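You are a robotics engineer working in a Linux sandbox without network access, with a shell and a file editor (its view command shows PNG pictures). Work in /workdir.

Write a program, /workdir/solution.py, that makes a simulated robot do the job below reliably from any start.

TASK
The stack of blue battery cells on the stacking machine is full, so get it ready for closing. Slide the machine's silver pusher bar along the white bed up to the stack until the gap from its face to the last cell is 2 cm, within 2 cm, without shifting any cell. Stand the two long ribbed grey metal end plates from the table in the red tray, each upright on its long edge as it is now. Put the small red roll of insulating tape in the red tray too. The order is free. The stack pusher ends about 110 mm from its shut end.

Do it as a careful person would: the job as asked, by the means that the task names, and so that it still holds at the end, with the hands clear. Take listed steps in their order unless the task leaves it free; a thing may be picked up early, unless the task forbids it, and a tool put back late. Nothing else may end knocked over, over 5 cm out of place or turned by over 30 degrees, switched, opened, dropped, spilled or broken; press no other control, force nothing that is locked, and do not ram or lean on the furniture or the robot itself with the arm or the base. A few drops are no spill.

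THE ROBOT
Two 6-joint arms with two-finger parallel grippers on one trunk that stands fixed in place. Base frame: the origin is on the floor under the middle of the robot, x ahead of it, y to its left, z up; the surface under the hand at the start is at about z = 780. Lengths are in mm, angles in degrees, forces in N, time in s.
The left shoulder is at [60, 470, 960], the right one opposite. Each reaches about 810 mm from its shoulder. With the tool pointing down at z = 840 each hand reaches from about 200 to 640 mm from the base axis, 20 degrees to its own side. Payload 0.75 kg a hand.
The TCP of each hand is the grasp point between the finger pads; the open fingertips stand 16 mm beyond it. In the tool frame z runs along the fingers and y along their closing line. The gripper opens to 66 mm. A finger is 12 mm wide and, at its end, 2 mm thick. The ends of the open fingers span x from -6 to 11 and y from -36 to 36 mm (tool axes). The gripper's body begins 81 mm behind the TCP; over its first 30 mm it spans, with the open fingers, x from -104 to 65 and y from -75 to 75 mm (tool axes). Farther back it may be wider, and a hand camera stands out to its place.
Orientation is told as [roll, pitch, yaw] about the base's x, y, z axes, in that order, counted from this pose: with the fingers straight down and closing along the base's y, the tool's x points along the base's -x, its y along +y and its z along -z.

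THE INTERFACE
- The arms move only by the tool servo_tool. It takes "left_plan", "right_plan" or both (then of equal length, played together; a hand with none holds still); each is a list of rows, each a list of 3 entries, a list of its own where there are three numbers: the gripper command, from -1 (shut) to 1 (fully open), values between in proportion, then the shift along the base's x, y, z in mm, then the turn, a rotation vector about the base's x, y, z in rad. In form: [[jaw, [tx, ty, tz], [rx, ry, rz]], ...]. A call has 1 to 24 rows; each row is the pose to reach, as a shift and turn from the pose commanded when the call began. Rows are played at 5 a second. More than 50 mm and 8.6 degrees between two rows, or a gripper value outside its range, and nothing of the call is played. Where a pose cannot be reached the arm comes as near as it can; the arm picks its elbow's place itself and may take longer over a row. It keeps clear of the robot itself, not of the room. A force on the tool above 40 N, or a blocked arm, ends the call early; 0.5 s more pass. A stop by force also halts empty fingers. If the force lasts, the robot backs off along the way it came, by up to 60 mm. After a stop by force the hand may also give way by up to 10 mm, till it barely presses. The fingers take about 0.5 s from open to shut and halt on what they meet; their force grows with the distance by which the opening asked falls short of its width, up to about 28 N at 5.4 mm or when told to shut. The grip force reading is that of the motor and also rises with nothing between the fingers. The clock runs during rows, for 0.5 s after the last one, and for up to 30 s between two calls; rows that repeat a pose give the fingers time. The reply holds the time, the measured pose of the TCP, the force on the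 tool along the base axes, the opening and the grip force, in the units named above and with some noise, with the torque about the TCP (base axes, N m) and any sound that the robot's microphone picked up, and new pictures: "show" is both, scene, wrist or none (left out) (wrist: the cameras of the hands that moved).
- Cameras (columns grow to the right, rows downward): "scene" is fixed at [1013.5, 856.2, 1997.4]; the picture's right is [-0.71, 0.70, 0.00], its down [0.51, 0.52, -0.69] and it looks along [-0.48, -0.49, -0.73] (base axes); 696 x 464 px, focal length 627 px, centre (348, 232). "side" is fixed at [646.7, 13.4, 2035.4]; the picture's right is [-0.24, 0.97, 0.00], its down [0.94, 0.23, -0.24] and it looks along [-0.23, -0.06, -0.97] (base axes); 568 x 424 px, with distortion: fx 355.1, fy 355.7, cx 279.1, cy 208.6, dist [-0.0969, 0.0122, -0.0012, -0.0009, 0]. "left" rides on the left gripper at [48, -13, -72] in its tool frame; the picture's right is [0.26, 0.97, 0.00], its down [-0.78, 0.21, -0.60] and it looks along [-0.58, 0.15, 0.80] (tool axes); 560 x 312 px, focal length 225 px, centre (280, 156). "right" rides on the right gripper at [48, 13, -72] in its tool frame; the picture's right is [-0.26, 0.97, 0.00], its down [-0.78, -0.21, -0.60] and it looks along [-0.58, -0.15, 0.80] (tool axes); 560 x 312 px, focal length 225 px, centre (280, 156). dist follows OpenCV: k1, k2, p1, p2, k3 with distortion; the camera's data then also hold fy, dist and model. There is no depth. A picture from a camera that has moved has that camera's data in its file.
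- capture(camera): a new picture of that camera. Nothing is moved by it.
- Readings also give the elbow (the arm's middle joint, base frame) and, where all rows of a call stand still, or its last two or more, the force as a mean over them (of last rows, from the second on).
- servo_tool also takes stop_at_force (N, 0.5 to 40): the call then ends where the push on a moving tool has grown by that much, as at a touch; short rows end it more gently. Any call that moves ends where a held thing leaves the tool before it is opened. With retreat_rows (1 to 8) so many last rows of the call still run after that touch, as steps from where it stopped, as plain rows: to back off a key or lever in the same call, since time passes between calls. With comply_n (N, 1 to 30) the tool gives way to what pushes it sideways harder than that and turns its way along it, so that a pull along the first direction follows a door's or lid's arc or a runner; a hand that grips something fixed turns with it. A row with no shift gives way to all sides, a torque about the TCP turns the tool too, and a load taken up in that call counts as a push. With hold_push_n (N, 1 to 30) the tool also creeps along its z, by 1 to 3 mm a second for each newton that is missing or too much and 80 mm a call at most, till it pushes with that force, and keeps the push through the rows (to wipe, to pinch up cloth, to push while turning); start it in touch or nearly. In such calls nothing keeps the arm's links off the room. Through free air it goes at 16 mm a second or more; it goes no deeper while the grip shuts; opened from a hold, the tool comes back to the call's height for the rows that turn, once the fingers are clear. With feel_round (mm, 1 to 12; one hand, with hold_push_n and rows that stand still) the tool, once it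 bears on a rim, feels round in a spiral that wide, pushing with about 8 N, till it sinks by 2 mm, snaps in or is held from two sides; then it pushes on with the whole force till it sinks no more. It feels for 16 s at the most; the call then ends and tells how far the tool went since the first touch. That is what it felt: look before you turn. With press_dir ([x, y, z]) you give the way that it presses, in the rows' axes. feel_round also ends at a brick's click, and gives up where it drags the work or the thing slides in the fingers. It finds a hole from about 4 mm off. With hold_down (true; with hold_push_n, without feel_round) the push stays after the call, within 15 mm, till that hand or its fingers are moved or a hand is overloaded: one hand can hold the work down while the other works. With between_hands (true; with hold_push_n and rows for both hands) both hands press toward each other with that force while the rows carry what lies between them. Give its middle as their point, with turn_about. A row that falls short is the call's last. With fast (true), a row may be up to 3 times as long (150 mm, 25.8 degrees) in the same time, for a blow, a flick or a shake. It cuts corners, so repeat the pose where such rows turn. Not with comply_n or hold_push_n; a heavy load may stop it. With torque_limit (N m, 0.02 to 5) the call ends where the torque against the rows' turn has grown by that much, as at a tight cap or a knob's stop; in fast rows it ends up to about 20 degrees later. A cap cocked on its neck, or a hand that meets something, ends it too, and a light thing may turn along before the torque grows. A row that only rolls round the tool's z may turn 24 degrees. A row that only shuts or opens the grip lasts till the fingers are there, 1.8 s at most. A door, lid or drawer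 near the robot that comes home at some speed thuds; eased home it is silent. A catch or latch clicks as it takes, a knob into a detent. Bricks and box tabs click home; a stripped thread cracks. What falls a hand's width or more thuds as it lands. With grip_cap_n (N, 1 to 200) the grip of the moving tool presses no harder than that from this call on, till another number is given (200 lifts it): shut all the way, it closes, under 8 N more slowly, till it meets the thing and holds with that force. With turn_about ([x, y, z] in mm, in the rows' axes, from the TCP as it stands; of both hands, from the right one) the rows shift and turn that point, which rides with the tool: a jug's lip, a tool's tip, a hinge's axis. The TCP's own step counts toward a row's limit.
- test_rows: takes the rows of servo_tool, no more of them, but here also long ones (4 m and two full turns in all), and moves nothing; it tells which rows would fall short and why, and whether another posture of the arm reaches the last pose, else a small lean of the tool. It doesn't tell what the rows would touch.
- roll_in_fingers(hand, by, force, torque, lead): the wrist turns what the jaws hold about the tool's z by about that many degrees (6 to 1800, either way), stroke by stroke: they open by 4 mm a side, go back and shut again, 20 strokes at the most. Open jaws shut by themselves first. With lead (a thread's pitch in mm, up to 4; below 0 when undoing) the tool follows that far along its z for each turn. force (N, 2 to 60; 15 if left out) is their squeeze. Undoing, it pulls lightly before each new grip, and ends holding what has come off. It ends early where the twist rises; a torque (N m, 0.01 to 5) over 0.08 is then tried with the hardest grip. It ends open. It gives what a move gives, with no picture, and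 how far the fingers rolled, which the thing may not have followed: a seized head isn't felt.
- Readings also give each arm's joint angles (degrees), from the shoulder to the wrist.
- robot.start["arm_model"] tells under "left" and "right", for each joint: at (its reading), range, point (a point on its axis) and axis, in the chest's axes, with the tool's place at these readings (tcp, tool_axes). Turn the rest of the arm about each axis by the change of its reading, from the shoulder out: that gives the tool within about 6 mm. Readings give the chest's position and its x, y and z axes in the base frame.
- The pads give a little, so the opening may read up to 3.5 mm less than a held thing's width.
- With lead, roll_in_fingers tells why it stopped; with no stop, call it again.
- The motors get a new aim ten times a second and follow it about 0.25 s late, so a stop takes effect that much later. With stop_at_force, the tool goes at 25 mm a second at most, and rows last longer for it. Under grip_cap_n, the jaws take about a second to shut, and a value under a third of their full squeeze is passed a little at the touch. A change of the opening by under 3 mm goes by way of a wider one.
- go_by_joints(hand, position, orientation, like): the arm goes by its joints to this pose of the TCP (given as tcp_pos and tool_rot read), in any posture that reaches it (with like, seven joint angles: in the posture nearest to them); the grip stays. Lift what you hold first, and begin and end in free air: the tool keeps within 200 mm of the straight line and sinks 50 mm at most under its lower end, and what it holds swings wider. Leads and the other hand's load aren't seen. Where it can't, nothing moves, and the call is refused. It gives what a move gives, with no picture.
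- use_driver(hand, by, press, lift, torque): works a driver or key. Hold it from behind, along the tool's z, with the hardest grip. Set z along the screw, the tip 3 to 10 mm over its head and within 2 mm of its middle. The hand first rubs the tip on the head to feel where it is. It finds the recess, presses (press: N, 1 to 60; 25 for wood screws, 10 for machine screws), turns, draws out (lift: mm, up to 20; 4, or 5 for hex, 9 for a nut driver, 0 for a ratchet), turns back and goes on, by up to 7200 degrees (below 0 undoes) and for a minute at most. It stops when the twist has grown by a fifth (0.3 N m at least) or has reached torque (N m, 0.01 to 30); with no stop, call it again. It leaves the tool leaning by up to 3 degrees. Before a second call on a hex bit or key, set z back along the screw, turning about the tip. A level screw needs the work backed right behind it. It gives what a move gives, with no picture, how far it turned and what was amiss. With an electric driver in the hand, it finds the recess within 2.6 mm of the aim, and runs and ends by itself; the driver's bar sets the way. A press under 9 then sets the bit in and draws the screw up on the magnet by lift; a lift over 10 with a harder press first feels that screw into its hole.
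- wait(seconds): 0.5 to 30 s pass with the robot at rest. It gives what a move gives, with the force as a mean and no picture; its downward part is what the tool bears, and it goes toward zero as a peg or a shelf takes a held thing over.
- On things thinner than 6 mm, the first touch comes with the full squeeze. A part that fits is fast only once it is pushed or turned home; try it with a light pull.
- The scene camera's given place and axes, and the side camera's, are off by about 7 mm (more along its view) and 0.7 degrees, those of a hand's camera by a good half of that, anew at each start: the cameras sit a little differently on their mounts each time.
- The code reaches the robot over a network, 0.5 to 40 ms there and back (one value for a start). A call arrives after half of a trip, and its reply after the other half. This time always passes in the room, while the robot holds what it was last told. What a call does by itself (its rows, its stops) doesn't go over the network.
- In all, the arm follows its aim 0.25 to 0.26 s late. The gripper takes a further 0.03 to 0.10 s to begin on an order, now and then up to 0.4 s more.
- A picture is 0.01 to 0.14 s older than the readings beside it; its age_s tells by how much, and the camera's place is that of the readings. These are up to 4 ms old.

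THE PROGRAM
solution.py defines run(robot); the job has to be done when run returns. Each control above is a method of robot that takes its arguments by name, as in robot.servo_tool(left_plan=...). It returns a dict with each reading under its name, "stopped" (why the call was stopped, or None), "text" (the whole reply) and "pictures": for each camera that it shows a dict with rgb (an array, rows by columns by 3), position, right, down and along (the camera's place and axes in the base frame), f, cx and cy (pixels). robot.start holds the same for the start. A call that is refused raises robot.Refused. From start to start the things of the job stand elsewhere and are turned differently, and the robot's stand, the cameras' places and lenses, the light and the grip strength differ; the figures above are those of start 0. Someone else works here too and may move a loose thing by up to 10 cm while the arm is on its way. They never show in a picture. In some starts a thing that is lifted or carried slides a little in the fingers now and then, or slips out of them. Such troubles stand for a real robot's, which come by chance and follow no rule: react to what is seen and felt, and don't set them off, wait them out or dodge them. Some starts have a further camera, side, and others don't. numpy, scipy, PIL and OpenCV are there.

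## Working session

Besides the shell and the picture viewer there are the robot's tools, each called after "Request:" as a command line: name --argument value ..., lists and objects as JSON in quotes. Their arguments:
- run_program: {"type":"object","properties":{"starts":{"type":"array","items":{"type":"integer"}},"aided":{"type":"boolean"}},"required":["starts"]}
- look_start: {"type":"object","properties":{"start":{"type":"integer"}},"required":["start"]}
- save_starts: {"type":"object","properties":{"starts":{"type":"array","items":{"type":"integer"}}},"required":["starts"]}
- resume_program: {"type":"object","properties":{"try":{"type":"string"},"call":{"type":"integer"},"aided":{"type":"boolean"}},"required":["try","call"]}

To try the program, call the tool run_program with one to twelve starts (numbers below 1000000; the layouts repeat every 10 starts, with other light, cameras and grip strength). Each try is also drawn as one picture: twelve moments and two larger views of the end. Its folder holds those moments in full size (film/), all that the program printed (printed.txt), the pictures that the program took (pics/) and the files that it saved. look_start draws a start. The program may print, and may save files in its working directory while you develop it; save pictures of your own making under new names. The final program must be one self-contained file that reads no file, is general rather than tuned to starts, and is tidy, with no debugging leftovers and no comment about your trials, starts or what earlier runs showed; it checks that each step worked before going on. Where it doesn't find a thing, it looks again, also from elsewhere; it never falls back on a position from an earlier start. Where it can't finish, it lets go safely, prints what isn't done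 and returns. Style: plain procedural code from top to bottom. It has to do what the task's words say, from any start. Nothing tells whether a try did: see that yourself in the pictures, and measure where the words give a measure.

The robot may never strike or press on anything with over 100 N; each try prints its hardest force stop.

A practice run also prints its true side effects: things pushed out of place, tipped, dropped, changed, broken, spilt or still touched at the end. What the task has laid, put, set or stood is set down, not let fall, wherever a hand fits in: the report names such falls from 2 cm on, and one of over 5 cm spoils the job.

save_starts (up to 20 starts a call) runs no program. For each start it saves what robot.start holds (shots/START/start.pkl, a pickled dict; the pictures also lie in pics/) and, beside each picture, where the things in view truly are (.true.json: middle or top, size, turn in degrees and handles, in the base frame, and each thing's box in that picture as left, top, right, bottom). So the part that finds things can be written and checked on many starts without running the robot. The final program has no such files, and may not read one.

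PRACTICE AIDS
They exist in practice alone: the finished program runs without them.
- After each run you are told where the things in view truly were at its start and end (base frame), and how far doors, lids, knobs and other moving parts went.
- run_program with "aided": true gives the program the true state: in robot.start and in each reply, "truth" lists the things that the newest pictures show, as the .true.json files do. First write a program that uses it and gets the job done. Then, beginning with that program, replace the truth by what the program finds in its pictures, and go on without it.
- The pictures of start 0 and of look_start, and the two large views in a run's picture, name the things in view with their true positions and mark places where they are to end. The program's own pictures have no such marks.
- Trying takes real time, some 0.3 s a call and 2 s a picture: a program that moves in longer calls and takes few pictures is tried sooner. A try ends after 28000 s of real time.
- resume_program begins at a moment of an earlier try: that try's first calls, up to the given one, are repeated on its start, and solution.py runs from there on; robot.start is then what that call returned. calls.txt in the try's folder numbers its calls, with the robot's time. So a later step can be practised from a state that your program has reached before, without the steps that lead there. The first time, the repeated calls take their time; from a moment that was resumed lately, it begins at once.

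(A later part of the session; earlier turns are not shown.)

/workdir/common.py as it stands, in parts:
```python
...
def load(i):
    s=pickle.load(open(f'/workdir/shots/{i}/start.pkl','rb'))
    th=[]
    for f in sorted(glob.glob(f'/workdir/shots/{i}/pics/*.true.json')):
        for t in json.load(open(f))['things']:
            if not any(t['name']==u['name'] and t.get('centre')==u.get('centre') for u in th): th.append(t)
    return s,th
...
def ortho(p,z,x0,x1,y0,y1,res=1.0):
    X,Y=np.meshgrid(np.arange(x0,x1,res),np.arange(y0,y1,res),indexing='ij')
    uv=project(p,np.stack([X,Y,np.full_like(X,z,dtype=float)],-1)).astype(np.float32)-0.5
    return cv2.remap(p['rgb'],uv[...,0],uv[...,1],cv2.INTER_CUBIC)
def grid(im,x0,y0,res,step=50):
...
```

View /workdir/pics/a.png

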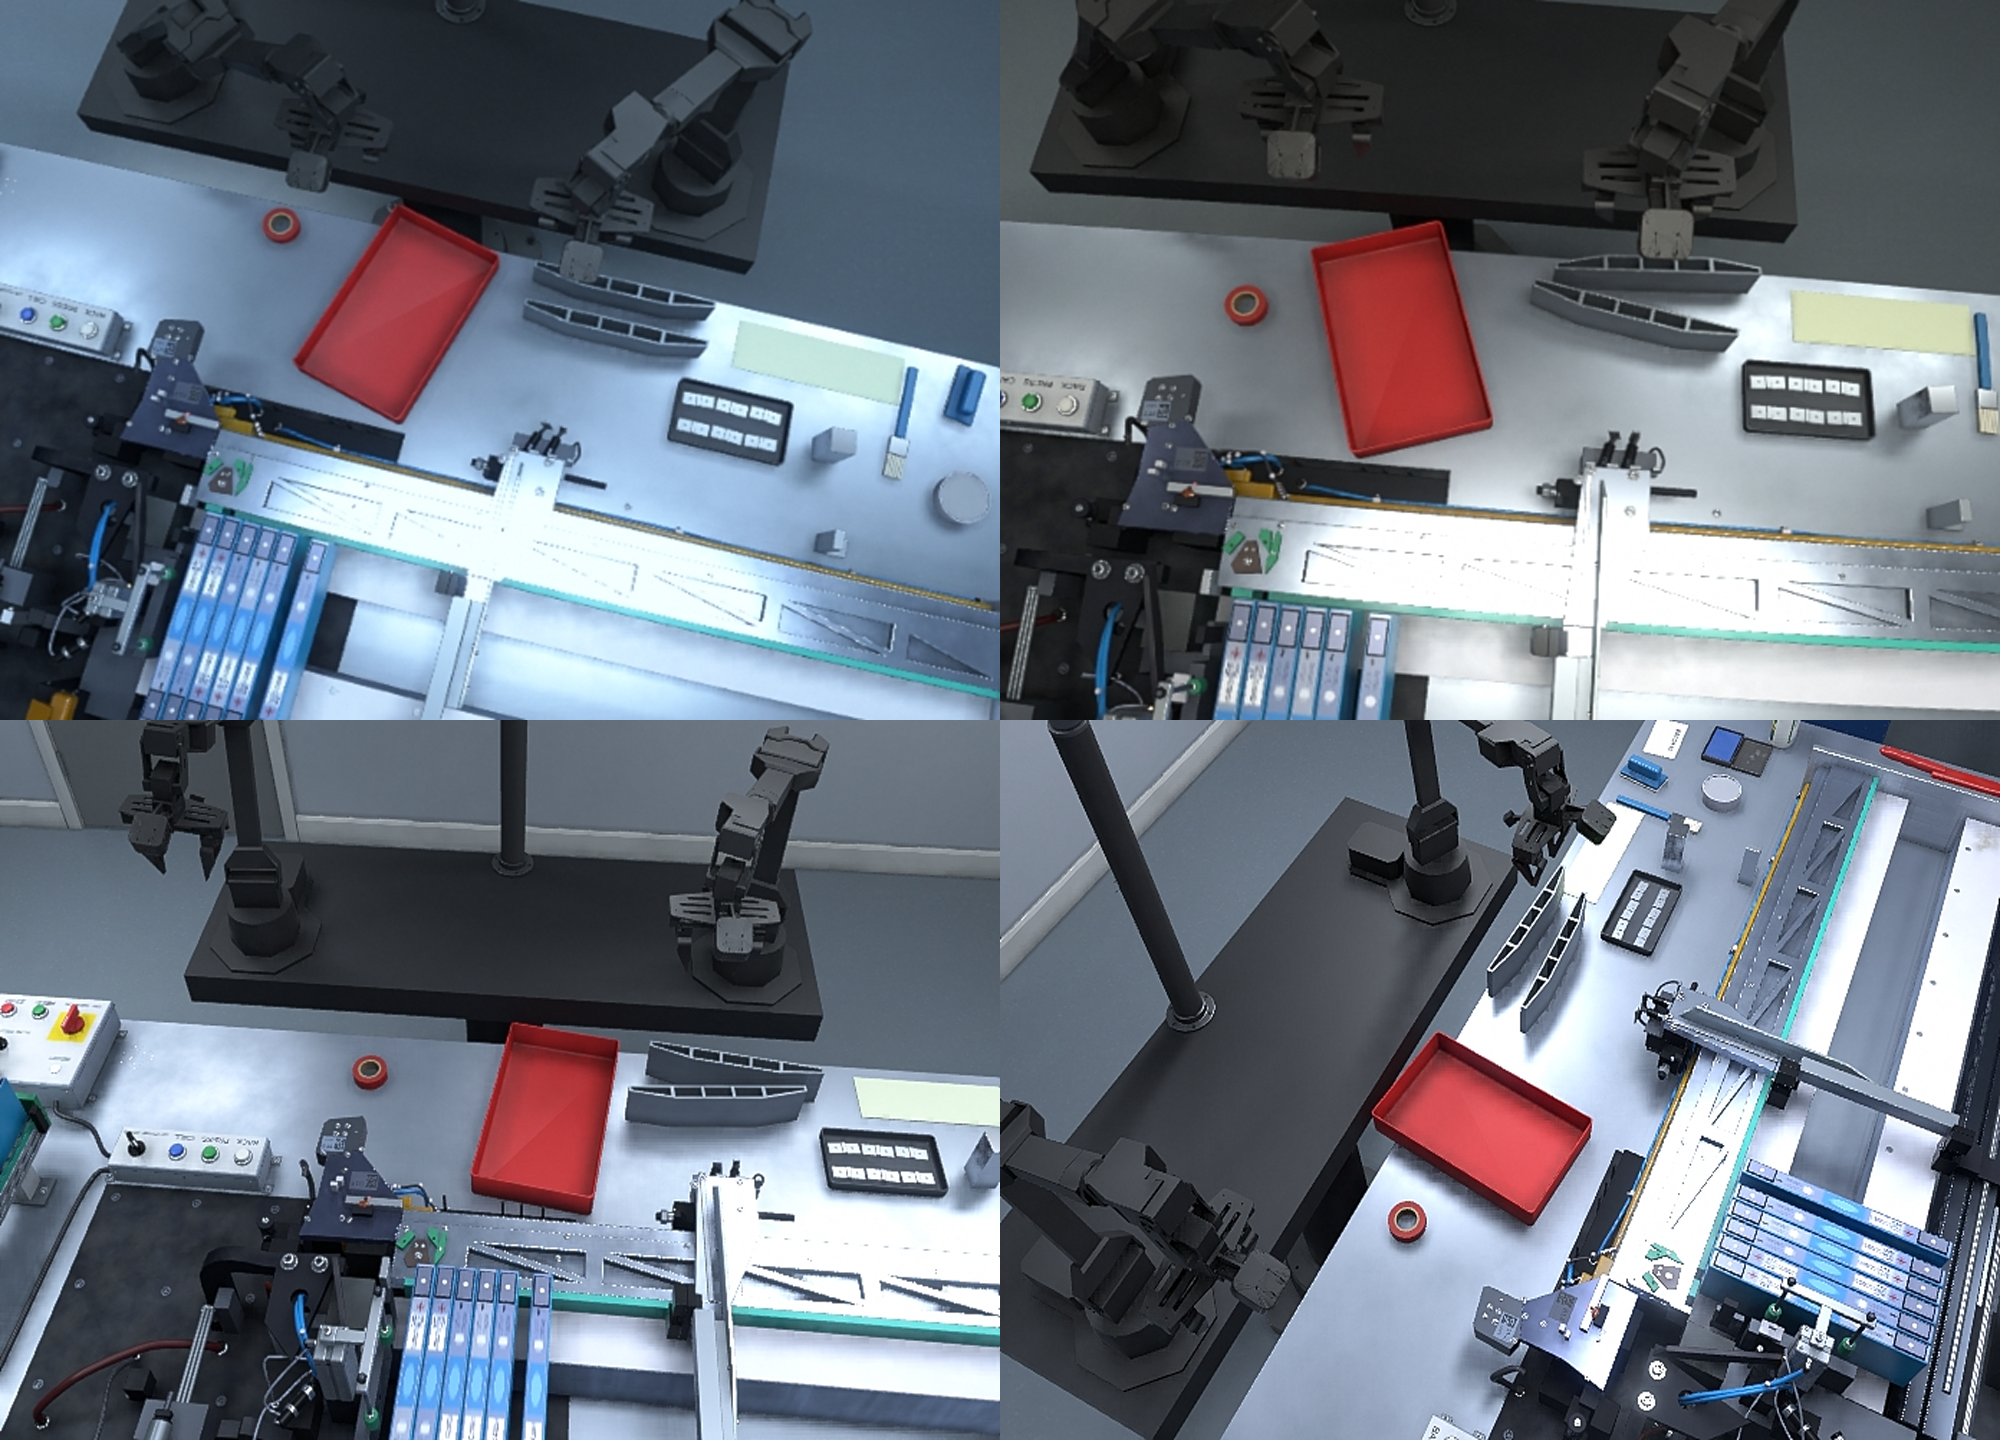

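```bash
cd /workdir; python3 -c "
from common import *
rows=[]
for z in (915,955):
  ims=[]
  for i,c in ((17,'side'),(9,'scene'),(6,'scene'),(16,'scene')):
    s,_=load(i); ims.append(grid(ortho(s['pictures'][c],z,520,1150,-50,450,1),520,-50,1))
  rows.append(np.hstack(ims))
cv2.imwrite('pics/a.png',np.vstack(rows))
"
```

```text
(no output)
```

View /workdir/pics/a.png

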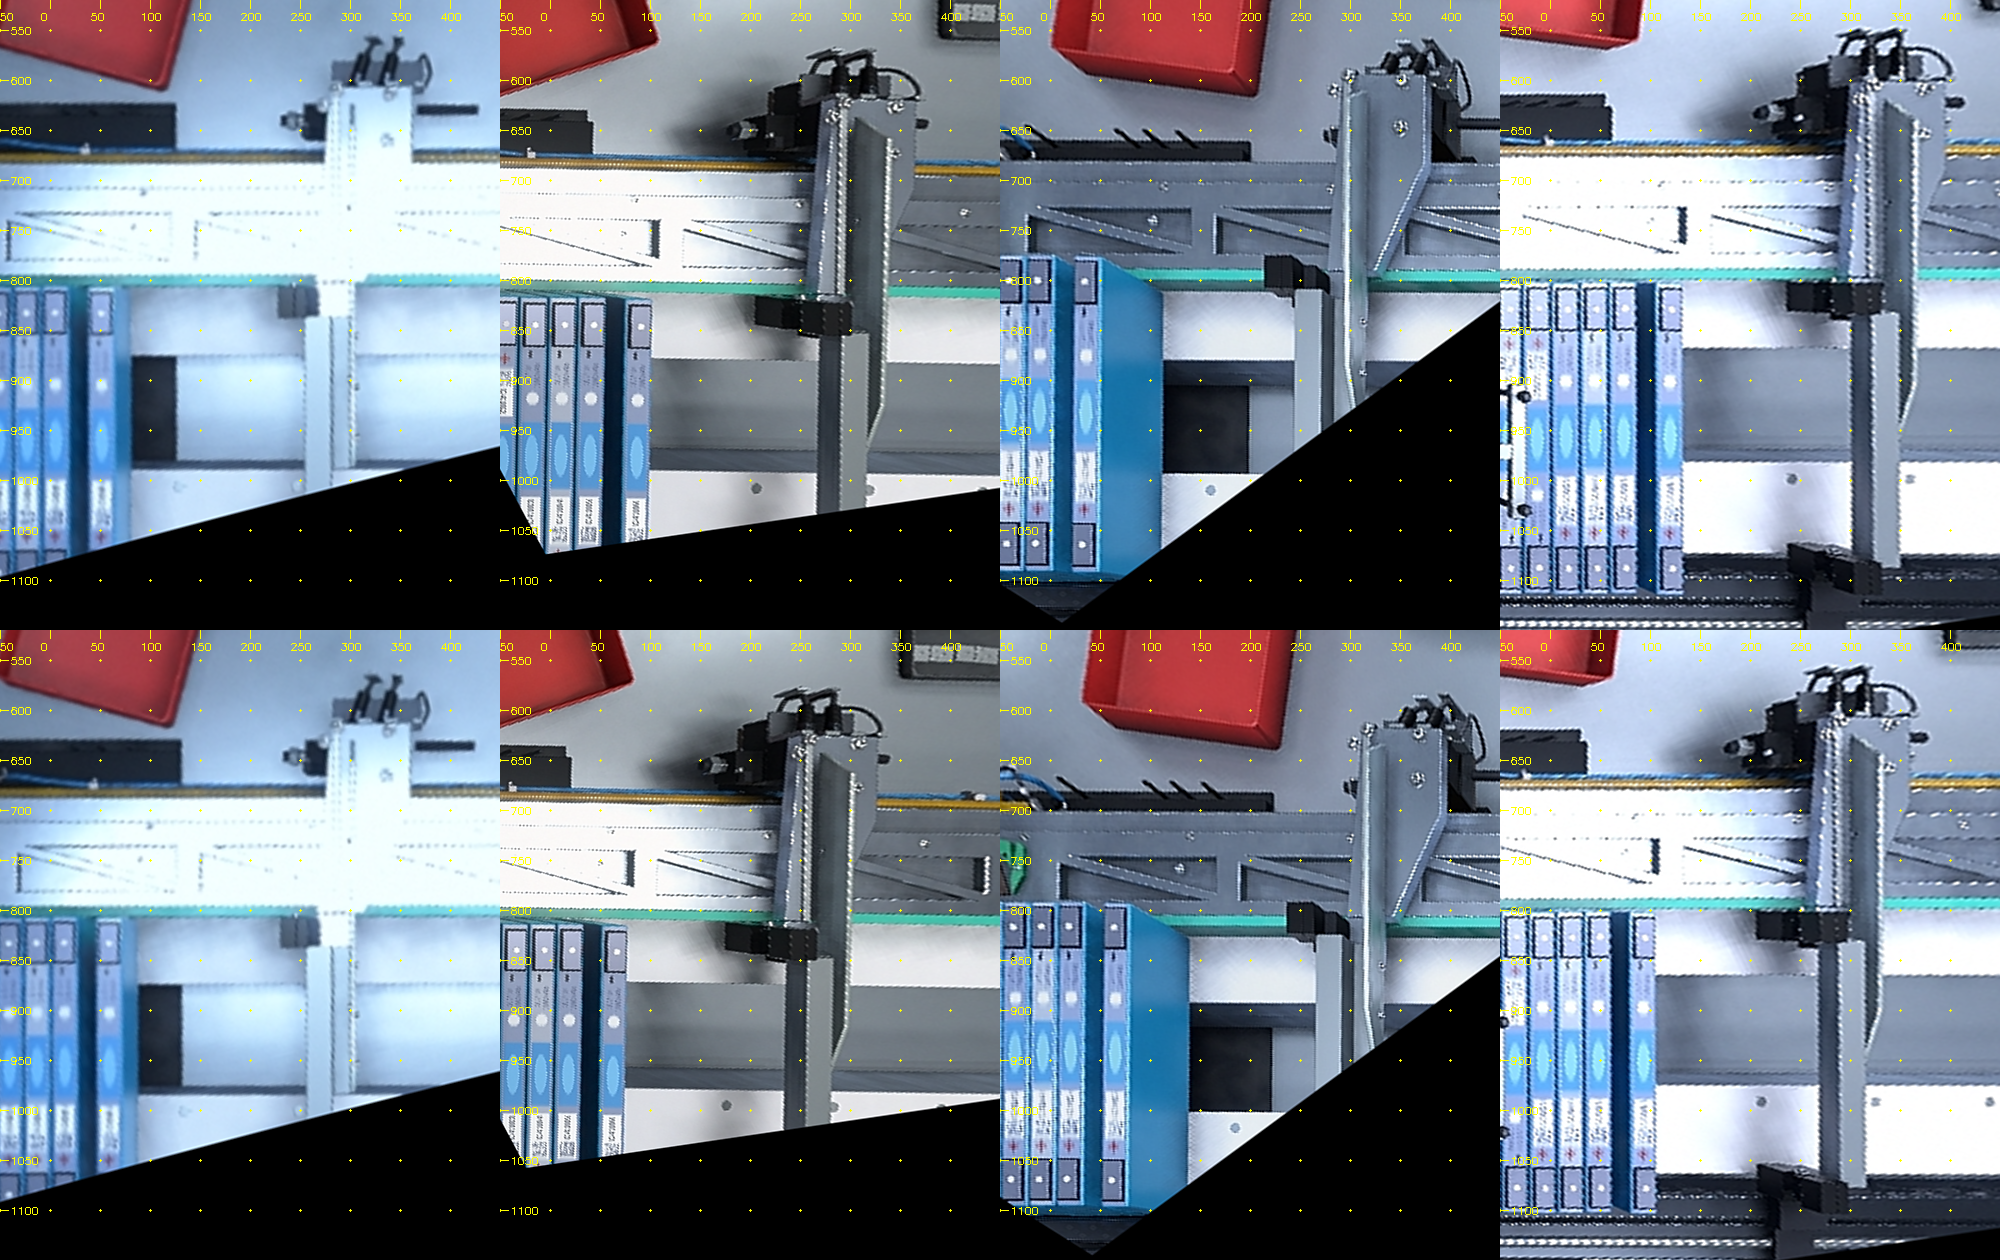

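```bash
cd /workdir; mkdir -p dev; cat > dev/lib0.py <<'E'
import pickle
import numpy as np
from scipy.spatial.transform import Rotation as Rot
R0=np.diag([-1.,1,-1])
np.set_printoptions(precision=1,suppress=True)
S={}
LOG=[]
def ori(roll=0,pitch=0,yaw=0): return Rot.from_euler('xyz',[roll,pitch,yaw],degrees=True).as_matrix()@R0
def pose(h): return np.array(S['r'][h+'_tcp_pos']),ori(*S['r'][h+'_tool_rot'])
def init(robot):
    S['robot']=robot;S['r']=robot.start;S['jaw']={'left':1,'right':1}
    S['cmd']={h:pose(h) for h in('left','right')}
def note(tag,r,h):
    LOG.append((tag,h,r))
    if h+'_tcp_pos' in r:
        S['r']=r
        print(len(LOG)-1,tag,'t',r['clock'],'p',r[h+'_tcp_pos'],'rot',r[h+'_tool_rot'],'F',r[h+'_wrist_force'],'T',r[h+'_ft_torque'],'open',r[h+'_opening'],r[h+'_finger_force'],r['stopped'] or '')
def save(): pickle.dump(LOG,open('log.pkl','wb'))
def move(h,p=None,R=None,jaw=None,step=35,show='none',tag='',hold=0,**k):
    p0,Ra=S['cmd'][h]
    p=p0 if p is None else np.array(p,float); R=Ra if R is None else R
    if jaw is not None:S['jaw'][h]=jaw
    d=p-p0;w=Rot.from_matrix(R@Ra.T).as_rotvec()
    n=max(1,int(np.ceil(max(np.linalg.norm(d)/step,np.degrees(np.linalg.norm(w))/8))))
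    n=min(n,24-hold)
    rows=[[S['jaw'][h],(d*i/n).tolist(),(w*i/n).tolist()] for i in list(range(1,n+1))+[n]*hold]
    r=S['robot'].servo_tool(**{h+'_plan':rows},show=show,**k)
    note(f'{tag} ->{p}',r,h)
    S['cmd'][h]=pose(h) if r['stopped'] else (p,R)
    return r
def truth(r,name): return [t for t in r.get('truth',[]) if t['name']==name]
def tell(r,*names):
    for n in names:
        for t in truth(r,n): print('     TRUE',n,t['centre'],t.get('yaw'),t.get('tilt'),t.get('foot_top_z'),t.get('now'))
E
cat dev/lib0.py > solution.py; cat >> solution.py <<'E'
def run(robot):
    init(robot)
    try: go(robot)
    finally: save()
def go(robot):
    print(type(robot.start['truth']), robot.start['truth'] if isinstance(robot.start['truth'],dict) else '')
    L='left';PL='ribbed end plate'
    pls=sorted(truth(robot.start,PL),key=lambda t:-t['centre'][0]); tray=truth(robot.start,'reject tray')[0]
    c=np.array(pls[0]['centre']); yaw=(pls[0]['yaw']+90)%180-90
    tc=np.array(tray['centre']); ty=(tray['yaw']+90+150)%180-150
    r=robot.capture(camera='scene'); print(r.keys(), r['text'])
    move(L,[tc[0]-40,tc[1]+60,1080],ori(0,20,ty),show='wrist',tag='tray')
    move(L,[c[0],c[1],1050],ori(0,20,yaw),show='wrist',tag='above')
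    move(L,[c[0],c[1],980],ori(0,0,yaw),show='wrist',tag='above')
    r=move(L,[c[0],c[1],920],show='wrist',tag='above');print(r['text'])
    move(L,[c[0],c[1],885],show='wrist',tag='above')
    move(L,[c[0],c[1],840],show='both',tag='down',step=12)
    r=move(L,jaw=-1,show='wrist',tag='shut',hold=2);tell(r,PL)
    r=move(L,[c[0],c[1],870],show='wrist',tag='lift',step=10,hold=3);tell(r,PL)
    r=move(L,[c[0],c[1],950],show='both',tag='lift',step=20,hold=3);tell(r,PL)
    r=move(L,[tc[0],tc[1],950],ori(0,0,ty),show='both',tag='over tray',step=20,hold=3);tell(r,PL,'reject tray')
    r=move(L,[tc[0],tc[1],915],show='both',tag='over tray',step=10,hold=3);tell(r,PL,'reject tray')
    r=move(L,[tc[0],tc[1],835],show='both',tag='set',step=5,stop_at_force=8);tell(r,PL,'reject tray');print(r['text'])
    r=move(L,jaw=1,show='wrist',tag='open',hold=2);tell(r,PL)
    r=move(L,[tc[0],tc[1],1050],show='wrist',tag='up');tell(r,PL)
    hd=np.array(truth(robot.start,'stack pusher')[0]['handles'][0])
    move(L,[560,hd[1]-100,1120],ori(0,-20,0),show='both',tag='pusher')
    move(L,[660,hd[1]-100,1100],ori(0,-45,0),show='both',tag='pusher')
    move(L,[640,hd[1],1020],ori(0,-50,0),show='both',tag='pusher')
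    tp=np.array(truth(robot.start,'insulating tape')[0]['centre']);H='right'
    move(H,[tp[0],tp[1],1000],ori(0,0,45),show='wrist',tag='tape')
    move(H,[tp[0],tp[1],900],show='wrist',tag='tape')
    move(H,[tp[0],tp[1],850],jaw=0,show='wrist',tag='tape')
    move(H,[tp[0],tp[1],850],jaw=-1,show='both',tag='tape')
E
```

```text
(no output)
```

Request:
run_program --starts '[0]' --aided true

```text
start 0: the program ran to its end; ended at 44 s after 22 calls; force stops 0; side effects: none; picture: runs/002_start0/film.png
truly, at the start (base frame, mm): stack pusher middle [788.0, 301.0, 899.0], slid to -150.0 (shut 90.0, open -500.0); ribbed end plate middle [274.0, 424.0, 816.0], turned 6.0 degrees; reject tray middle [395.0, 106.0, 805.0], turned 172.0 degrees; ribbed end plate middle [353.0, 400.0, 816.0], turned 0.0 degrees; insulating tape middle [390.0, -147.0, 789.0], turned 17.0 degrees; busbar middle [425.0, 563.0, 787.0], turned -87.0 degrees; stack press button middle [560.0, -485.0, 832.0], slid to -0.0 (shut 0.0, open 5.0); pusher back button middle [560.0, -430.0, 832.0], slid to -0.0 (shut 0.0, open 5.0); cell call button middle [560.0, -540.0, 832.0], slid to -0.0 (shut 0.0, open 5.0); busbar middle [473.0, 563.0, 787.0], turned -91.0 degrees; clamp switch middle [560.0, -608.0, 838.0], turned to -45.0 degrees (shut -45.0, open 45.0); busbar middle [425.0, 619.0, 787.0], turned -93.0 degrees
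truly, at the end (base frame, mm): stack pusher middle [788.0, 301.0, 899.0], slid to -150.0 (shut 90.0, open -500.0); ribbed end plate middle [274.0, 424.0, 816.0], turned 6.0 degrees; reject tray middle [395.0, 106.0, 805.0], turned 172.0 degrees; ribbed end plate middle [399.0, 113.0, 820.0], turned -98.0 degrees; insulating tape middle [390.0, -147.0, 789.0], turned 17.0 degrees; pusher back button middle [560.0, -430.0, 832.0], slid to -0.0 (shut 0.0, open 5.0); busbar middle [473.0, 563.0, 787.0], turned -91.0 degrees; stack press button middle [560.0, -485.0, 832.0], slid to -0.0 (shut 0.0, open 5.0); busbar middle [425.0, 563.0, 787.0], turned -87.0 degrees; battery cell middle [951.0, 67.0, 921.0], turned 180.0 degrees; busbar middle [473.0, 619.0, 787.0], turned -94.0 degrees; cell call button middle [560.0, -540.0, 832.0], slid to -0.0 (shut 0.0, open 5.0); busbar tray middle [450.0, 620.0, 790.0], turned -90.0 degrees; battery cell middle [950.0, 23.0, 921.0], turned 180.0 degrees; busbar middle [425.0, 619.0, 787.0], turned -93.0 degrees; battery cell middle [951.0, -4.0, 921.0], turned 180.0 degrees
truly, parts that move: stack pusher slides from 90 (shut) to -500 (open) mm: -150 at the start, -150 to -150 on the way, -150 at the end; stack press button slides from 0 (shut) to 5 (open) mm: -0 at the start, -0 to -0 on the way, -0 at the end; pusher back button slides from 0 (shut) to 5 (open) mm: -0 at the start, -0 to -0 on the way, -0 at the end; cell call button slides from 0 (shut) to 5 (open) mm: -0 at the start, -0 to -0 on the way, -0 at the end; clamp switch turns from -45 (shut) to 45 (open) degrees: -45 at the start, -45 to -45 on the way, -45 at the end; hold-down clamp slides from 0 (shut) to 10 (open) mm: -0 at the start, -0 to -0 on the way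, -0 at the end
None
clock: 29.5
left_tcp_pos: [396.2, 106.5, 857.1]
left_tool_rot: [-0.1, -0.4, -97.7]
left_wrist_force: [0.9, -0.8, 0.9]
left_ft_torque: [-0.15, -0.34, 0.0]
left_opening: 55.5
left_finger_force: 27.8
left_joint angles: [47.1, 34.4, 0.0, 78.6, 0.4, 66.9, -50.8]
left_elbow: [210.6, 312.0, 1172.2]
right_tcp_pos: [300.8, -469.8, 1158.4]
right_tool_rot: [0.0, 0.4, 0.1]
right_wrist_force: [-1.1, 0.7, -0.2]
right_ft_torque: [-0.02, 0.0, 0.0]
right_opening: 65.9
right_finger_force: 0.1
right_joint angles: [0.0, -19.2, 0.0, 90.7, 0.0, 108.9, -0.1]
right_elbow: [18.5, -469.7, 1262.8]
left joints allow a turn about the tool's z of: [120.0, -220.0]
chest position: [-0.1, 0.0, 960.0]
chest axes: [[1.0, 0.0, 0.0001], [0.0, 1.0, 0.0], [-0.0001, 0.0, 1.0]]
stopped in row 15 (left hand): the force on the tool changed by as much as was asked; the commanded pose now lies on the row's line, as far along as the tool got
12 open ->[396.2 106.5 857.1] t 30.7 p [396.5, 106.8, 857.1] rot [-0.1, -0.4, -97.7] F [1.4, -2.1, 2.1] T [0.11, 0.23, 0.01] open 65.6 0.0 
     TRUE ribbed end plate [274.0, 424.0, 816.0] 6.0 0 [780.0, 852.0] None
     TRUE ribbed end plate [399.0, 111.0, 821.0] -98.0 3 [784.0, 857.0] None
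13 up ->[ 395.  106. 1050.] t 32.4 p [397.6, 105.0, 1051.4] rot [0.2, -0.6, -97.9] F [-14.9, 16.1, -8.7] T [-0.12, -0.21, -0.02] open 65.6 0.2 
     TRUE ribbed end plate [274.0, 424.0, 816.0] 6.0 0 [780.0, 852.0] None
     TRUE ribbed end plate [399.0, 113.0, 820.0] -98.0 0 [784.0, 856.0] None
14 pusher ->[ 560.  209. 1120.] t 35.4 p [536.8, 190.3, 1111.7] rot [3.8, -17.2, -15.6] F [-5.7, 4.2, -1.5] T [-0.18, -0.11, -0.11] open 65.6 0.0 
15 pusher ->[ 660.  209. 1100.] t 36.8 p [637.4, 185.8, 1066.2] rot [12.3, -39.1, -20.2] F [28.3, -18.2, 8.8] T [0.0, 0.26, 0.05] open 65.6 0.0 
16 pusher ->[ 640.  309. 1020.] t 38.1 p [616.2, 289.4, 994.7] rot [14.0, -44.3, -21.1] F [17.2, -8.3, 0.5] T [-0.02, 0.19, 0.1] open 65.6 0.0 
17 tape ->[ 390. -147. 1000.] t 40.9 p [390.1, -154.3, 998.8] rot [0.1, 0.5, 44.4] F [-11.7, -11.3, -3.5] T [-0.22, 0.12, -0.02] open 65.9 0.0 
18 tape ->[ 390. -147.  900.] t 42.0 p [391.7, -150.3, 904.9] rot [0.1, -0.3, 44.7] F [2.3, 1.5, 5.9] T [-0.27, 0.23, -0.03] open 65.9 0.0 
19 tape ->[ 390. -147.  850.] t 42.9 p [390.1, -149.8, 853.6] rot [0.1, -0.3, 45.0] F [3.0, 1.2, 5.7] T [-0.27, 0.26, -0.02] open 33.2 0.1 
20 tape ->[ 390. -147.  850.] t 43.9 p [389.7, -150.0, 852.3] rot [0.1, -0.4, 45.0] F [2.7, 1.8, 5.0] T [-0.3, 0.33, 0.0] open 0.1 21.9
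```

```bash
cd /workdir; ls runs/002_start0 runs/002_start0/pics; grep -v -E '^(left|right|chest|clock)' runs/002_start0/printed.txt | head -50; head -c 600 runs/002_start0/calls.txt
```

```text
runs/002_start0:
calls.txt
film
film.png
log.pkl
pics
printed.txt
solution.py

runs/002_start0/pics:
000_left.json
000_left.png
000_right.json
000_right.png
000_scene.json
000_scene.png
000_side.json
000_side.png
001_scene.json
001_scene.png
002_left.json
002_left.png
003_left.json
003_left.png
005_left.json
005_left.png
006_left.json
006_left.png
007_left.json
007_left.png
008_left.json
008_left.png
008_scene.json
008_scene.png
009_left.json
009_left.png
011_left.json
011_left.png
012_left.json
012_left.png
012_scene.json
012_scene.png
013_left.json
013_left.png
013_scene.json
013_scene.png
014_left.json
014_left.png
014_scene.json
014_scene.png
015_left.json
015_left.png
015_scene.json
015_scene.png
016_left.json
016_left.png
017_left.json
017_left.png
018_left.json
018_left.png
018_scene.json
018_scene.png
019_left.json
019_left.png
019_scene.json
019_scene.png
020_left.json
020_left.png
020_scene.json
020_scene.png
021_right.json
021_right.png
022_right.json
022_right.png
023_right.json
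023_right.png
024_right.json
024_right.png
024_scene.json
024_scene.png
<class 'list'> 
dict_keys(['stopped', 'text', 'taken', 'truth', 'pictures']) taken
0 tray ->[ 355.  166. 1080.] t 3.2 p [354.8, 167.7, 1078.9] rot [-0.8, 19.8, -97.8] F [-12.3, 16.7, -10.6] T [-0.31, -0.13, -0.05] open 66.0 0.1 
1 above ->[ 353.  400. 1050.] t 6.3 p [355.0, 398.4, 1044.1] rot [0.2, 21.0, -0.5] F [15.5, -4.7, 4.8] T [0.17, 0.24, -0.08] open 66.0 0.1 
2 above ->[353. 400. 980.] t 7.4 p [353.4, 400.2, 976.4] rot [-0.2, 1.4, 0.2] F [13.1, -1.7, 1.6] T [-0.07, 0.17, -0.01] open 66.0 0.1 
3 above ->[353. 400. 920.] t 8.4 p [354.2, 400.2, 924.3] rot [-0.5, -0.3, 0.2] F [2.3, -0.3, 5.7] T [-0.04, 0.25, 0.06] open 66.0 0.0 
4 above ->[353. 400. 885.] t 9.1 p [354.0, 400.2, 889.7] rot [-0.4, -0.3, 0.3] F [1.9, -1.3, 6.0] T [-0.03, 0.21, 0.09] open 66.0 0.0 
5 down ->[353. 400. 840.] t 10.4 p [355.3, 400.5, 852.0] rot [-0.5, -0.9, 0.3] F [-0.3, 0.0, 32.4] T [-0.12, 0.86, 0.04] open 65.9 0.1 
6 shut ->[353. 400. 840.] t 16.4 p [356.4, 399.4, 851.5] rot [-0.7, -1.6, 0.2] F [-0.1, 0.8, 27.7] T [-1.0, 0.64, -0.1] open 59.4 28.1 
     TRUE ribbed end plate [274.0, 424.0, 816.0] 6.0 0 [780.0, 852.0] None
     TRUE ribbed end plate [355.0, 402.0, 816.0] -1.0 0 [780.0, 852.0] None
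7 lift ->[353. 400. 870.] t 18.1 p [345.3, 402.6, 860.7] rot [0.5, 2.0, 0.5] F [-0.5, -0.3, -14.5] T [-0.15, -0.34, 0.15] open 59.4 28.2 
     TRUE ribbed end plate [274.0, 424.0, 816.0] 6.0 0 [780.0, 852.0] None
     TRUE ribbed end plate [342.0, 407.0, 825.0] 0.0 4 [785.0, 865.0] None
8 lift ->[353. 400. 950.] t 20.0 p [347.8, 401.9, 939.3] rot [0.5, 1.9, 0.2] F [1.5, 0.0, -14.0] T [-0.06, -0.36, 0.04] open 59.3 28.4 
     TRUE ribbed end plate [274.0, 424.0, 816.0] 6.0 0 [780.0, 852.0] None
     TRUE ribbed end plate [345.0, 408.0, 904.0] 0.0 4 [863.0, 945.0] None
9 over tray ->[395. 106. 950.] t 24.2 p [392.2, 110.3, 941.7] rot [-1.4, 0.4, -97.4] F [-13.9, 16.0, -8.4] T [-0.31, -0.15, 0.12] open 59.0 28.0 
     TRUE ribbed end plate [274.0, 424.0, 816.0] 6.0 0 [780.0, 852.0] None
     TRUE ribbed end plate [396.0, 116.0, 906.0] -96.0 5 [863.0, 949.0] None
     TRUE reject tray [395.0, 106.0, 805.0] 172.0 0 [780.0, 830.0] None
10 over tray ->[395. 106. 915.] t 26.1 p [394.1, 108.0, 910.9] rot [-1.0, 0.1, -97.6] F [2.4, -2.4, 0.7] T [0.19, 0.24, 0.04] open 59.0 28.2 
     TRUE ribbed end plate [274.0, 424.0, 816.0] 6.0 0 [780.0, 852.0] None
     TRUE ribbed end plate [398.0, 114.0, 875.0] -97.0 5 [833.0, 917.0] None
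     TRUE reject tray [395.0, 106.0, 805.0] 172.0 0 [780.0, 830.0] None
11 set ->[395. 106. 835.] t 29.5 p [396.2, 106.5, 857.1] rot [-0.1, -0.4, -97.7] F [0.9, -0.8, 0.9] T [-0.15, -0.34, 0.0] open 55.5 27.8 stopped in row 15 (left hand): the force on the tool changed by as much as was asked; the commanded pose now lies on the row's line, as far along as the tool got
     TRUE ribbed end plate [274.0, 424.0, 816.0] 6.0 0 [780.0, 852.0] None
     TRUE ribbed end plate [399.0, 112.0, 821.0] -98.0 4 [784.0, 858.0] None
     TRUE reject tray [395.0, 106.0, 805.0] 172.0 0 [780.0, 830.0] None
stopped in row 15 (left hand): the force on the tool changed by as much as was asked; the commanded pose now lies on the row's line, as far along as the tool got
12 open ->[396.2 106.5 857.1] t 30.7 p [396.5, 106.8, 857.1] rot [-0.1, -0.4, -97.7] F [1.4, -2.1, 2.1] T [0.11, 0.23, 0.01] open 65.6 0.0 
     TRUE ribbed end plate [274.0, 424.0, 816.0] 6.0 0 [780.0, 852.0] None
     TRUE ribbed end plate [399.0, 111.0, 821.0] -98.0 3 [784.0, 857.0] None
13 up ->[ 395.  106. 1050.] t 32.4 p [397.6, 105.0, 1051.4] rot [0.2, -0.6, -97.9] F [-14.9, 16.1, -8.7] T [-0.12, -0.21, -0.02] open 65.6 0.2 
     TRUE ribbed end plate [274.0, 424.0, 816.0] 6.0 0 [780.0, 852.0] None
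     TRUE ribbed end plate [399.0, 113.0, 820.0] -98.0 0 [784.0, 856.0] None
14 pusher ->[ 560.  209. 1120.] t 35.4 p [536.8, 190.3, 1111.7] rot [3.8, -17.2, -15.6] F [-5.7, 4.2, -1.5] T [-0.18, -0.11, -0.11] open 65.6 0.0 
15 pusher ->[ 660.  209. 1100.] t 36.8 p [637.4, 185.8, 1066.2] rot [12.3, -39.1, -20.2] F [28.3, -18.2, 8.8] T [0.0, 0.26, 0.05] open 65.6 0.0 
16 pusher ->[ 640.  309. 1020.] t 38.1 p [616.2, 289.4, 994.7] rot [14.0, -44.3, -21.1] F [17.2, -8.3, 0.5] T [-0.02, 0.19, 0.1] open 65.6 0.0 
17 tape ->[ 390. -147. 1000.] t 40.9 p [390.1, -154.3, 998.8] rot [0.1, 0.5, 44.4] F [-11.7, -11.3, -3.5] T [-0.22, 0.12, -0.02] open 65.9 0.0 
18 tape ->[ 390. -147.  900.] t 42.0 p [391.7, -150.3, 904.9] rot [0.1, -0.3, 44.7] F [2.3, 1.5, 5.9] T [-0.27, 0.23, -0.03] open 65.9 0.0 
19 tape ->[ 390. -147.  850.] t 42.9 p [390.1, -149.8, 853.6] rot [0.1, -0.3, 45.0] F [3.0, 1.2, 5.7] T [-0.27, 0.26, -0.02] open 33.2 0.1 
20 tape ->[ 390. -147.  850.] t 43.9 p [389.7, -150.0, 852.3] rot [0.1, -0.4, 45.0] F [2.7, 1.8, 5.0] T [-0.3, 0.33, 0.0] open 0.1 21.9 
1 0.1 s capture
2 3.2 s servo_tool
3 6.3 s servo_tool
4 7.4 s servo_tool
5 8.4 s servo_tool
6 9.1 s servo_tool
7 10.4 s servo_tool
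8 16.4 s servo_tool
9 18.1 s servo_tool
10 20.0 s servo_tool
11 24.2 s servo_tool
12 26.1 s servo_tool
13 29.5 s servo_tool
14 30.7 s servo_tool
15 32.4 s servo_tool
16 35.4 s servo_tool
17 36.8 s servo_tool
18 38.1 s servo_tool
19 40.9 s servo_tool
20 42.0 s servo_tool
21 42.9 s servo_tool
22 43.9 s servo_tool
```

View /workdir/runs/002_start0/film.png

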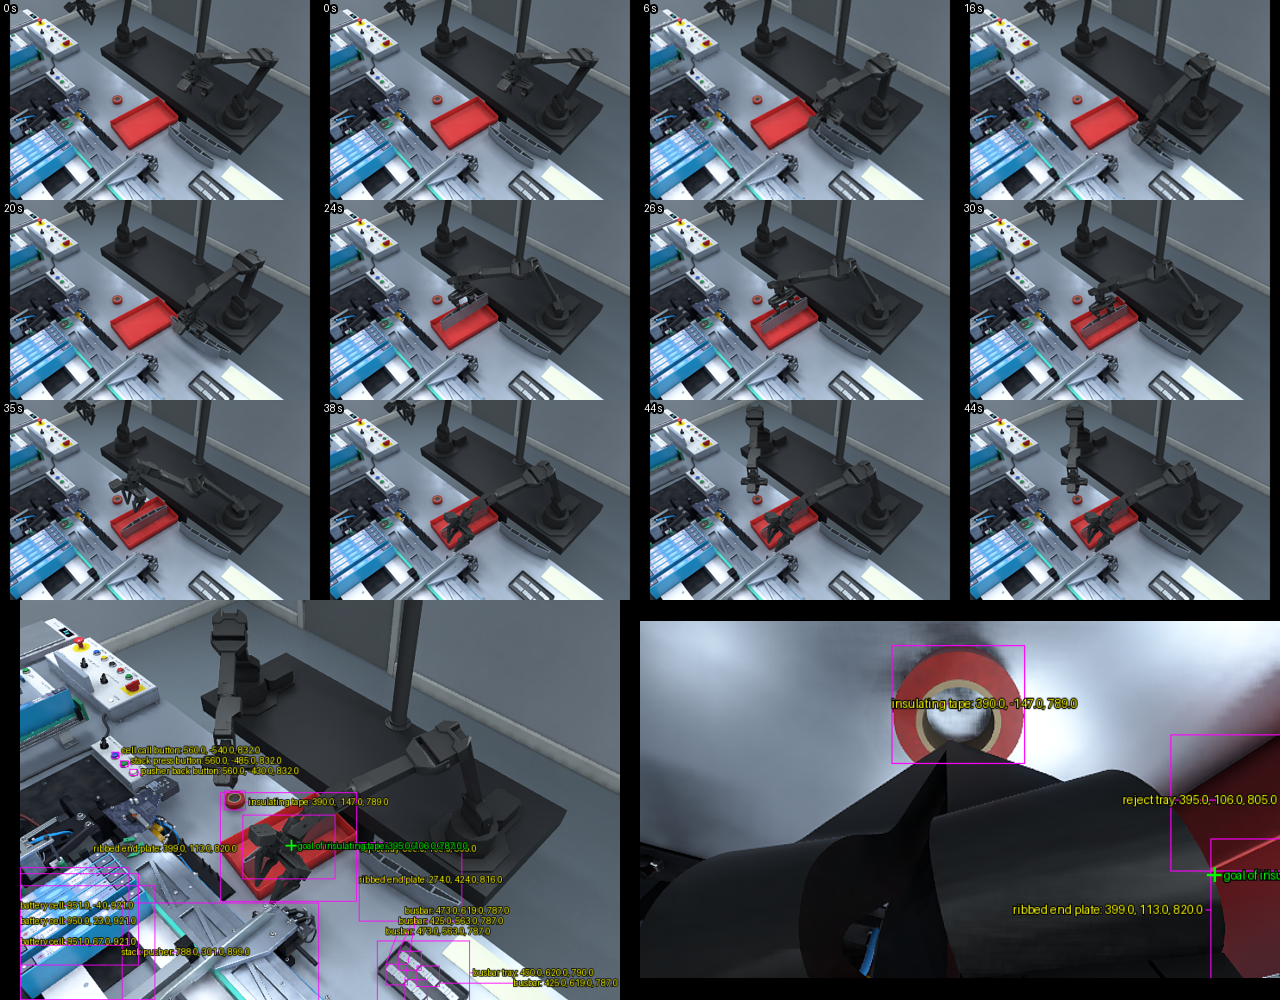

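```bash
cd /workdir; cat > mont.py <<'E'
import sys,glob,cv2,numpy as np
def mont(files,out,cols=3,scale=1.0):
    ims=[]
    for f in files:
        im=cv2.imread(f) if isinstance(f,str) else f
        if ims: im=cv2.resize(im,ims[0].shape[1::-1],interpolation=cv2.INTER_CUBIC)
        else: im=cv2.resize(im,None,fx=scale,fy=scale,interpolation=cv2.INTER_CUBIC if scale>1 else cv2.INTER_AREA)
        if isinstance(f,str): cv2.putText(im,f.split('/')[-1][:-4],(5,im.shape[0]-6),0,.5,(0,255,255),1)
        ims.append(im)
    while len(ims)%cols: ims.append(ims[0]*0)
    cv2.imwrite(out,np.vstack([np.hstack(ims[k:k+cols]) for k in range(0,len(ims),cols)]))
if __name__=='__main__':
    mont(sys.argv[3:],'/workdir/pics/a.png',int(sys.argv[1]),float(sys.argv[2]))
E
python3 mont.py 3 1 runs/002_start0/pics/0{02,03,05,06,07,08,12,13,17,18,19,20}_left.png runs/002_start0/pics/02{1,2,3}_right.png
```

```text
(no output)
```

View /workdir/pics/a.png

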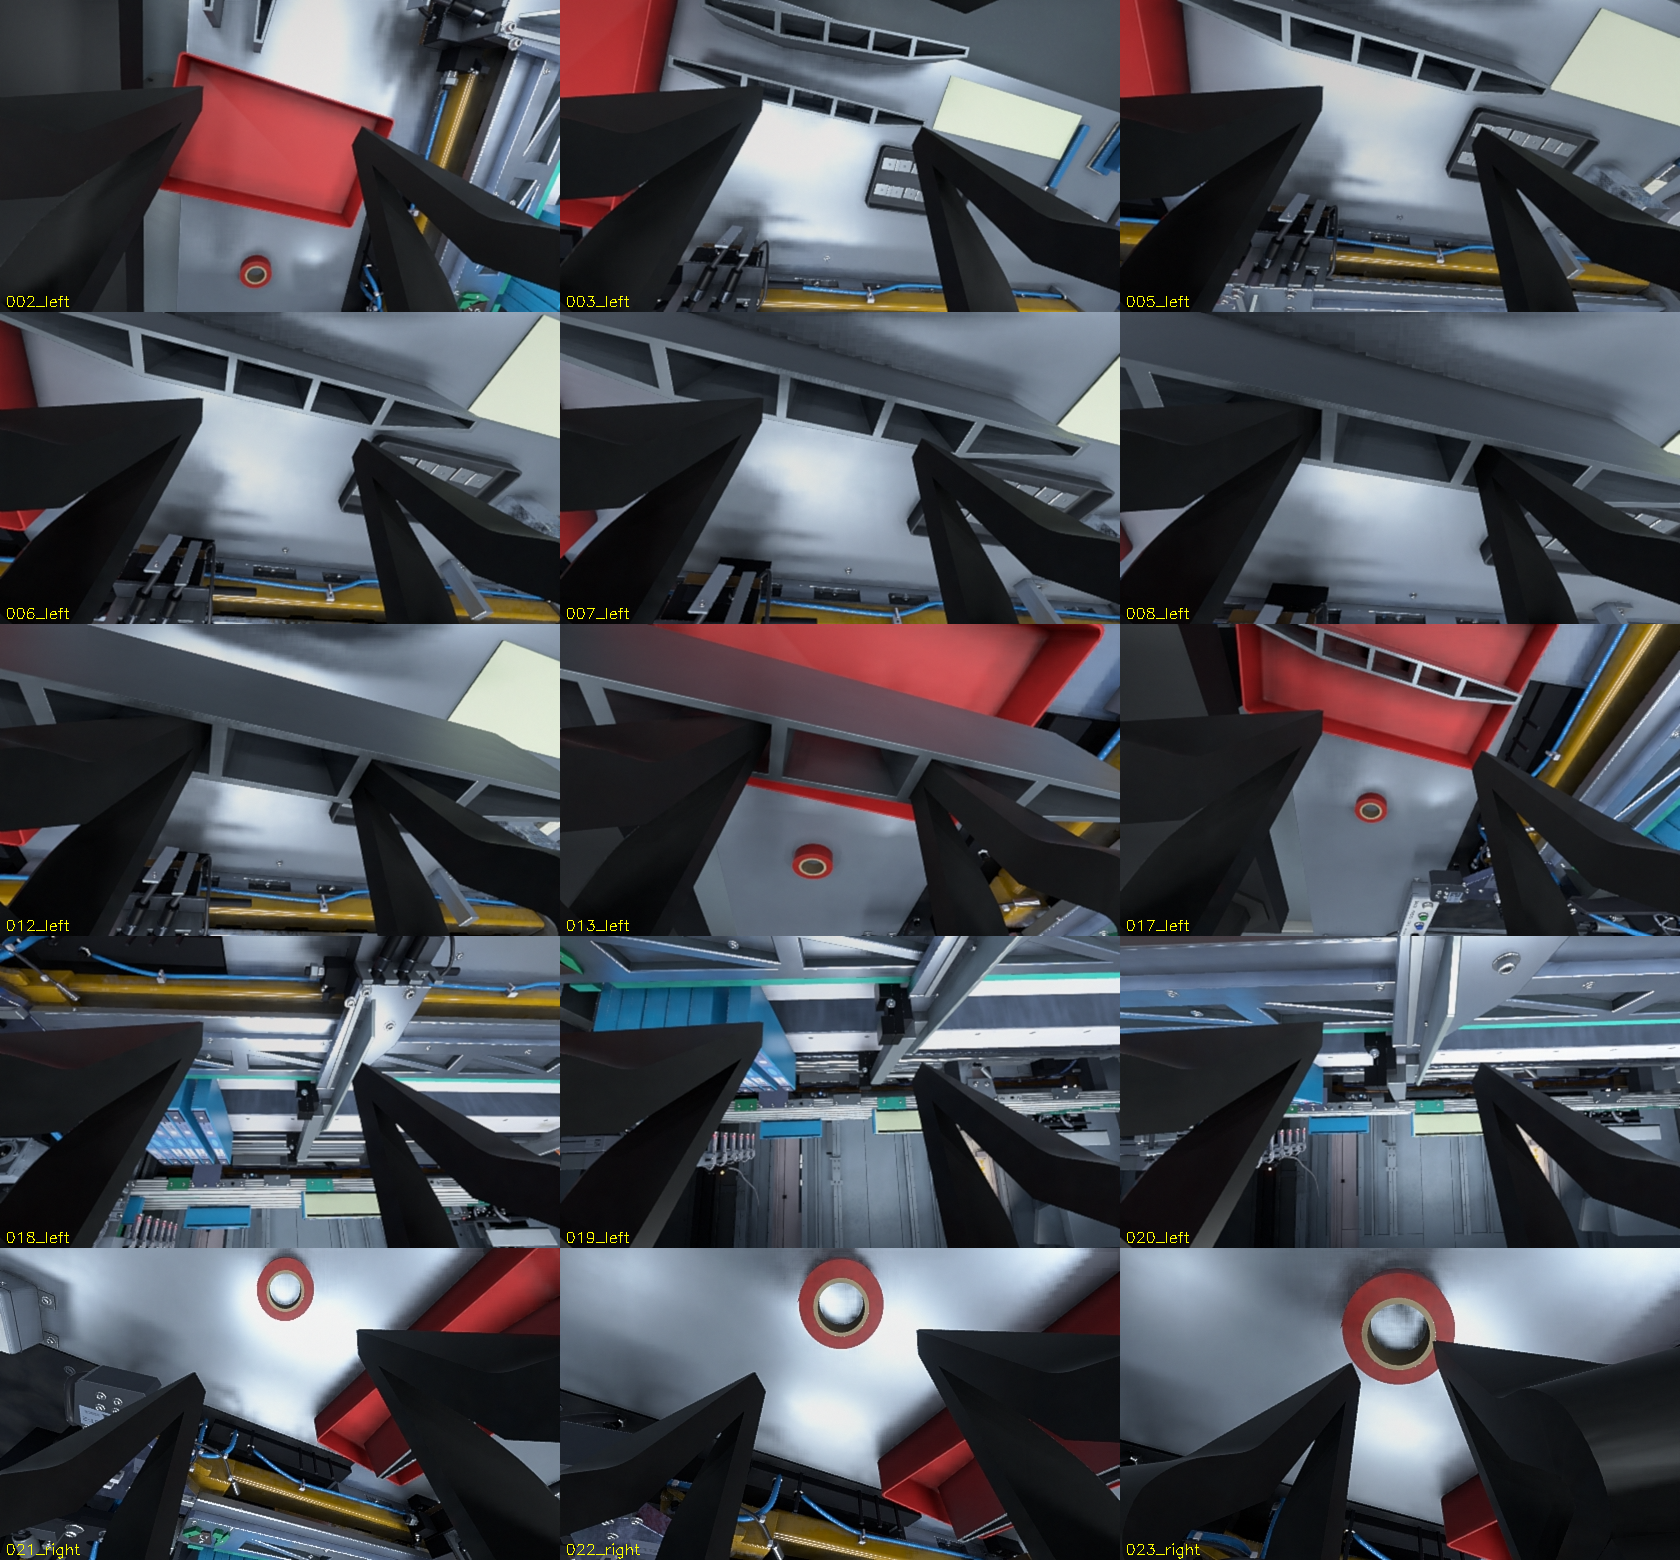

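```bash
cd /workdir; python3 -c "
from common import *
L=pickle.load(open('runs/002_start0/log.pkl','rb'))
ims=[]
for k in (1,2,3,4):
    p=L[k][2]['pictures']['left']
    ims.append(grid(ortho(p,852,300 if k>1 else 240,400,220,580,.25),300 if k>1 else 240,220,.25,10))
cv2.imwrite('pics/a.png',np.vstack(ims))
ims=[]
for i in range(12):
    s,_=load(i); p=s['pictures']['left']; ims.append(p['rgb'][:,:,::-1].copy()); print(p['f'],p['cx'],p['cy'],p.get('dist'),s['pictures']['right']['f'])
from mont import mont
mont(ims,'pics/b.png',3,1)
"
```

```text
225.2 280.0 156.0 None 225.2
225.2 280.0 156.0 None 225.2
225.2 280.0 156.0 None 225.2
225.2 280.0 156.0 None 225.2
225.2 280.0 156.0 None 225.2
225.2 280.0 156.0 None 225.2
225.2 280.0 156.0 None 225.2
225.2 280.0 156.0 None 225.2
225.2 280.0 156.0 None 225.2
225.2 280.0 156.0 None 225.2
225.2 280.0 156.0 None 225.2
225.2 280.0 156.0 None 225.2
```

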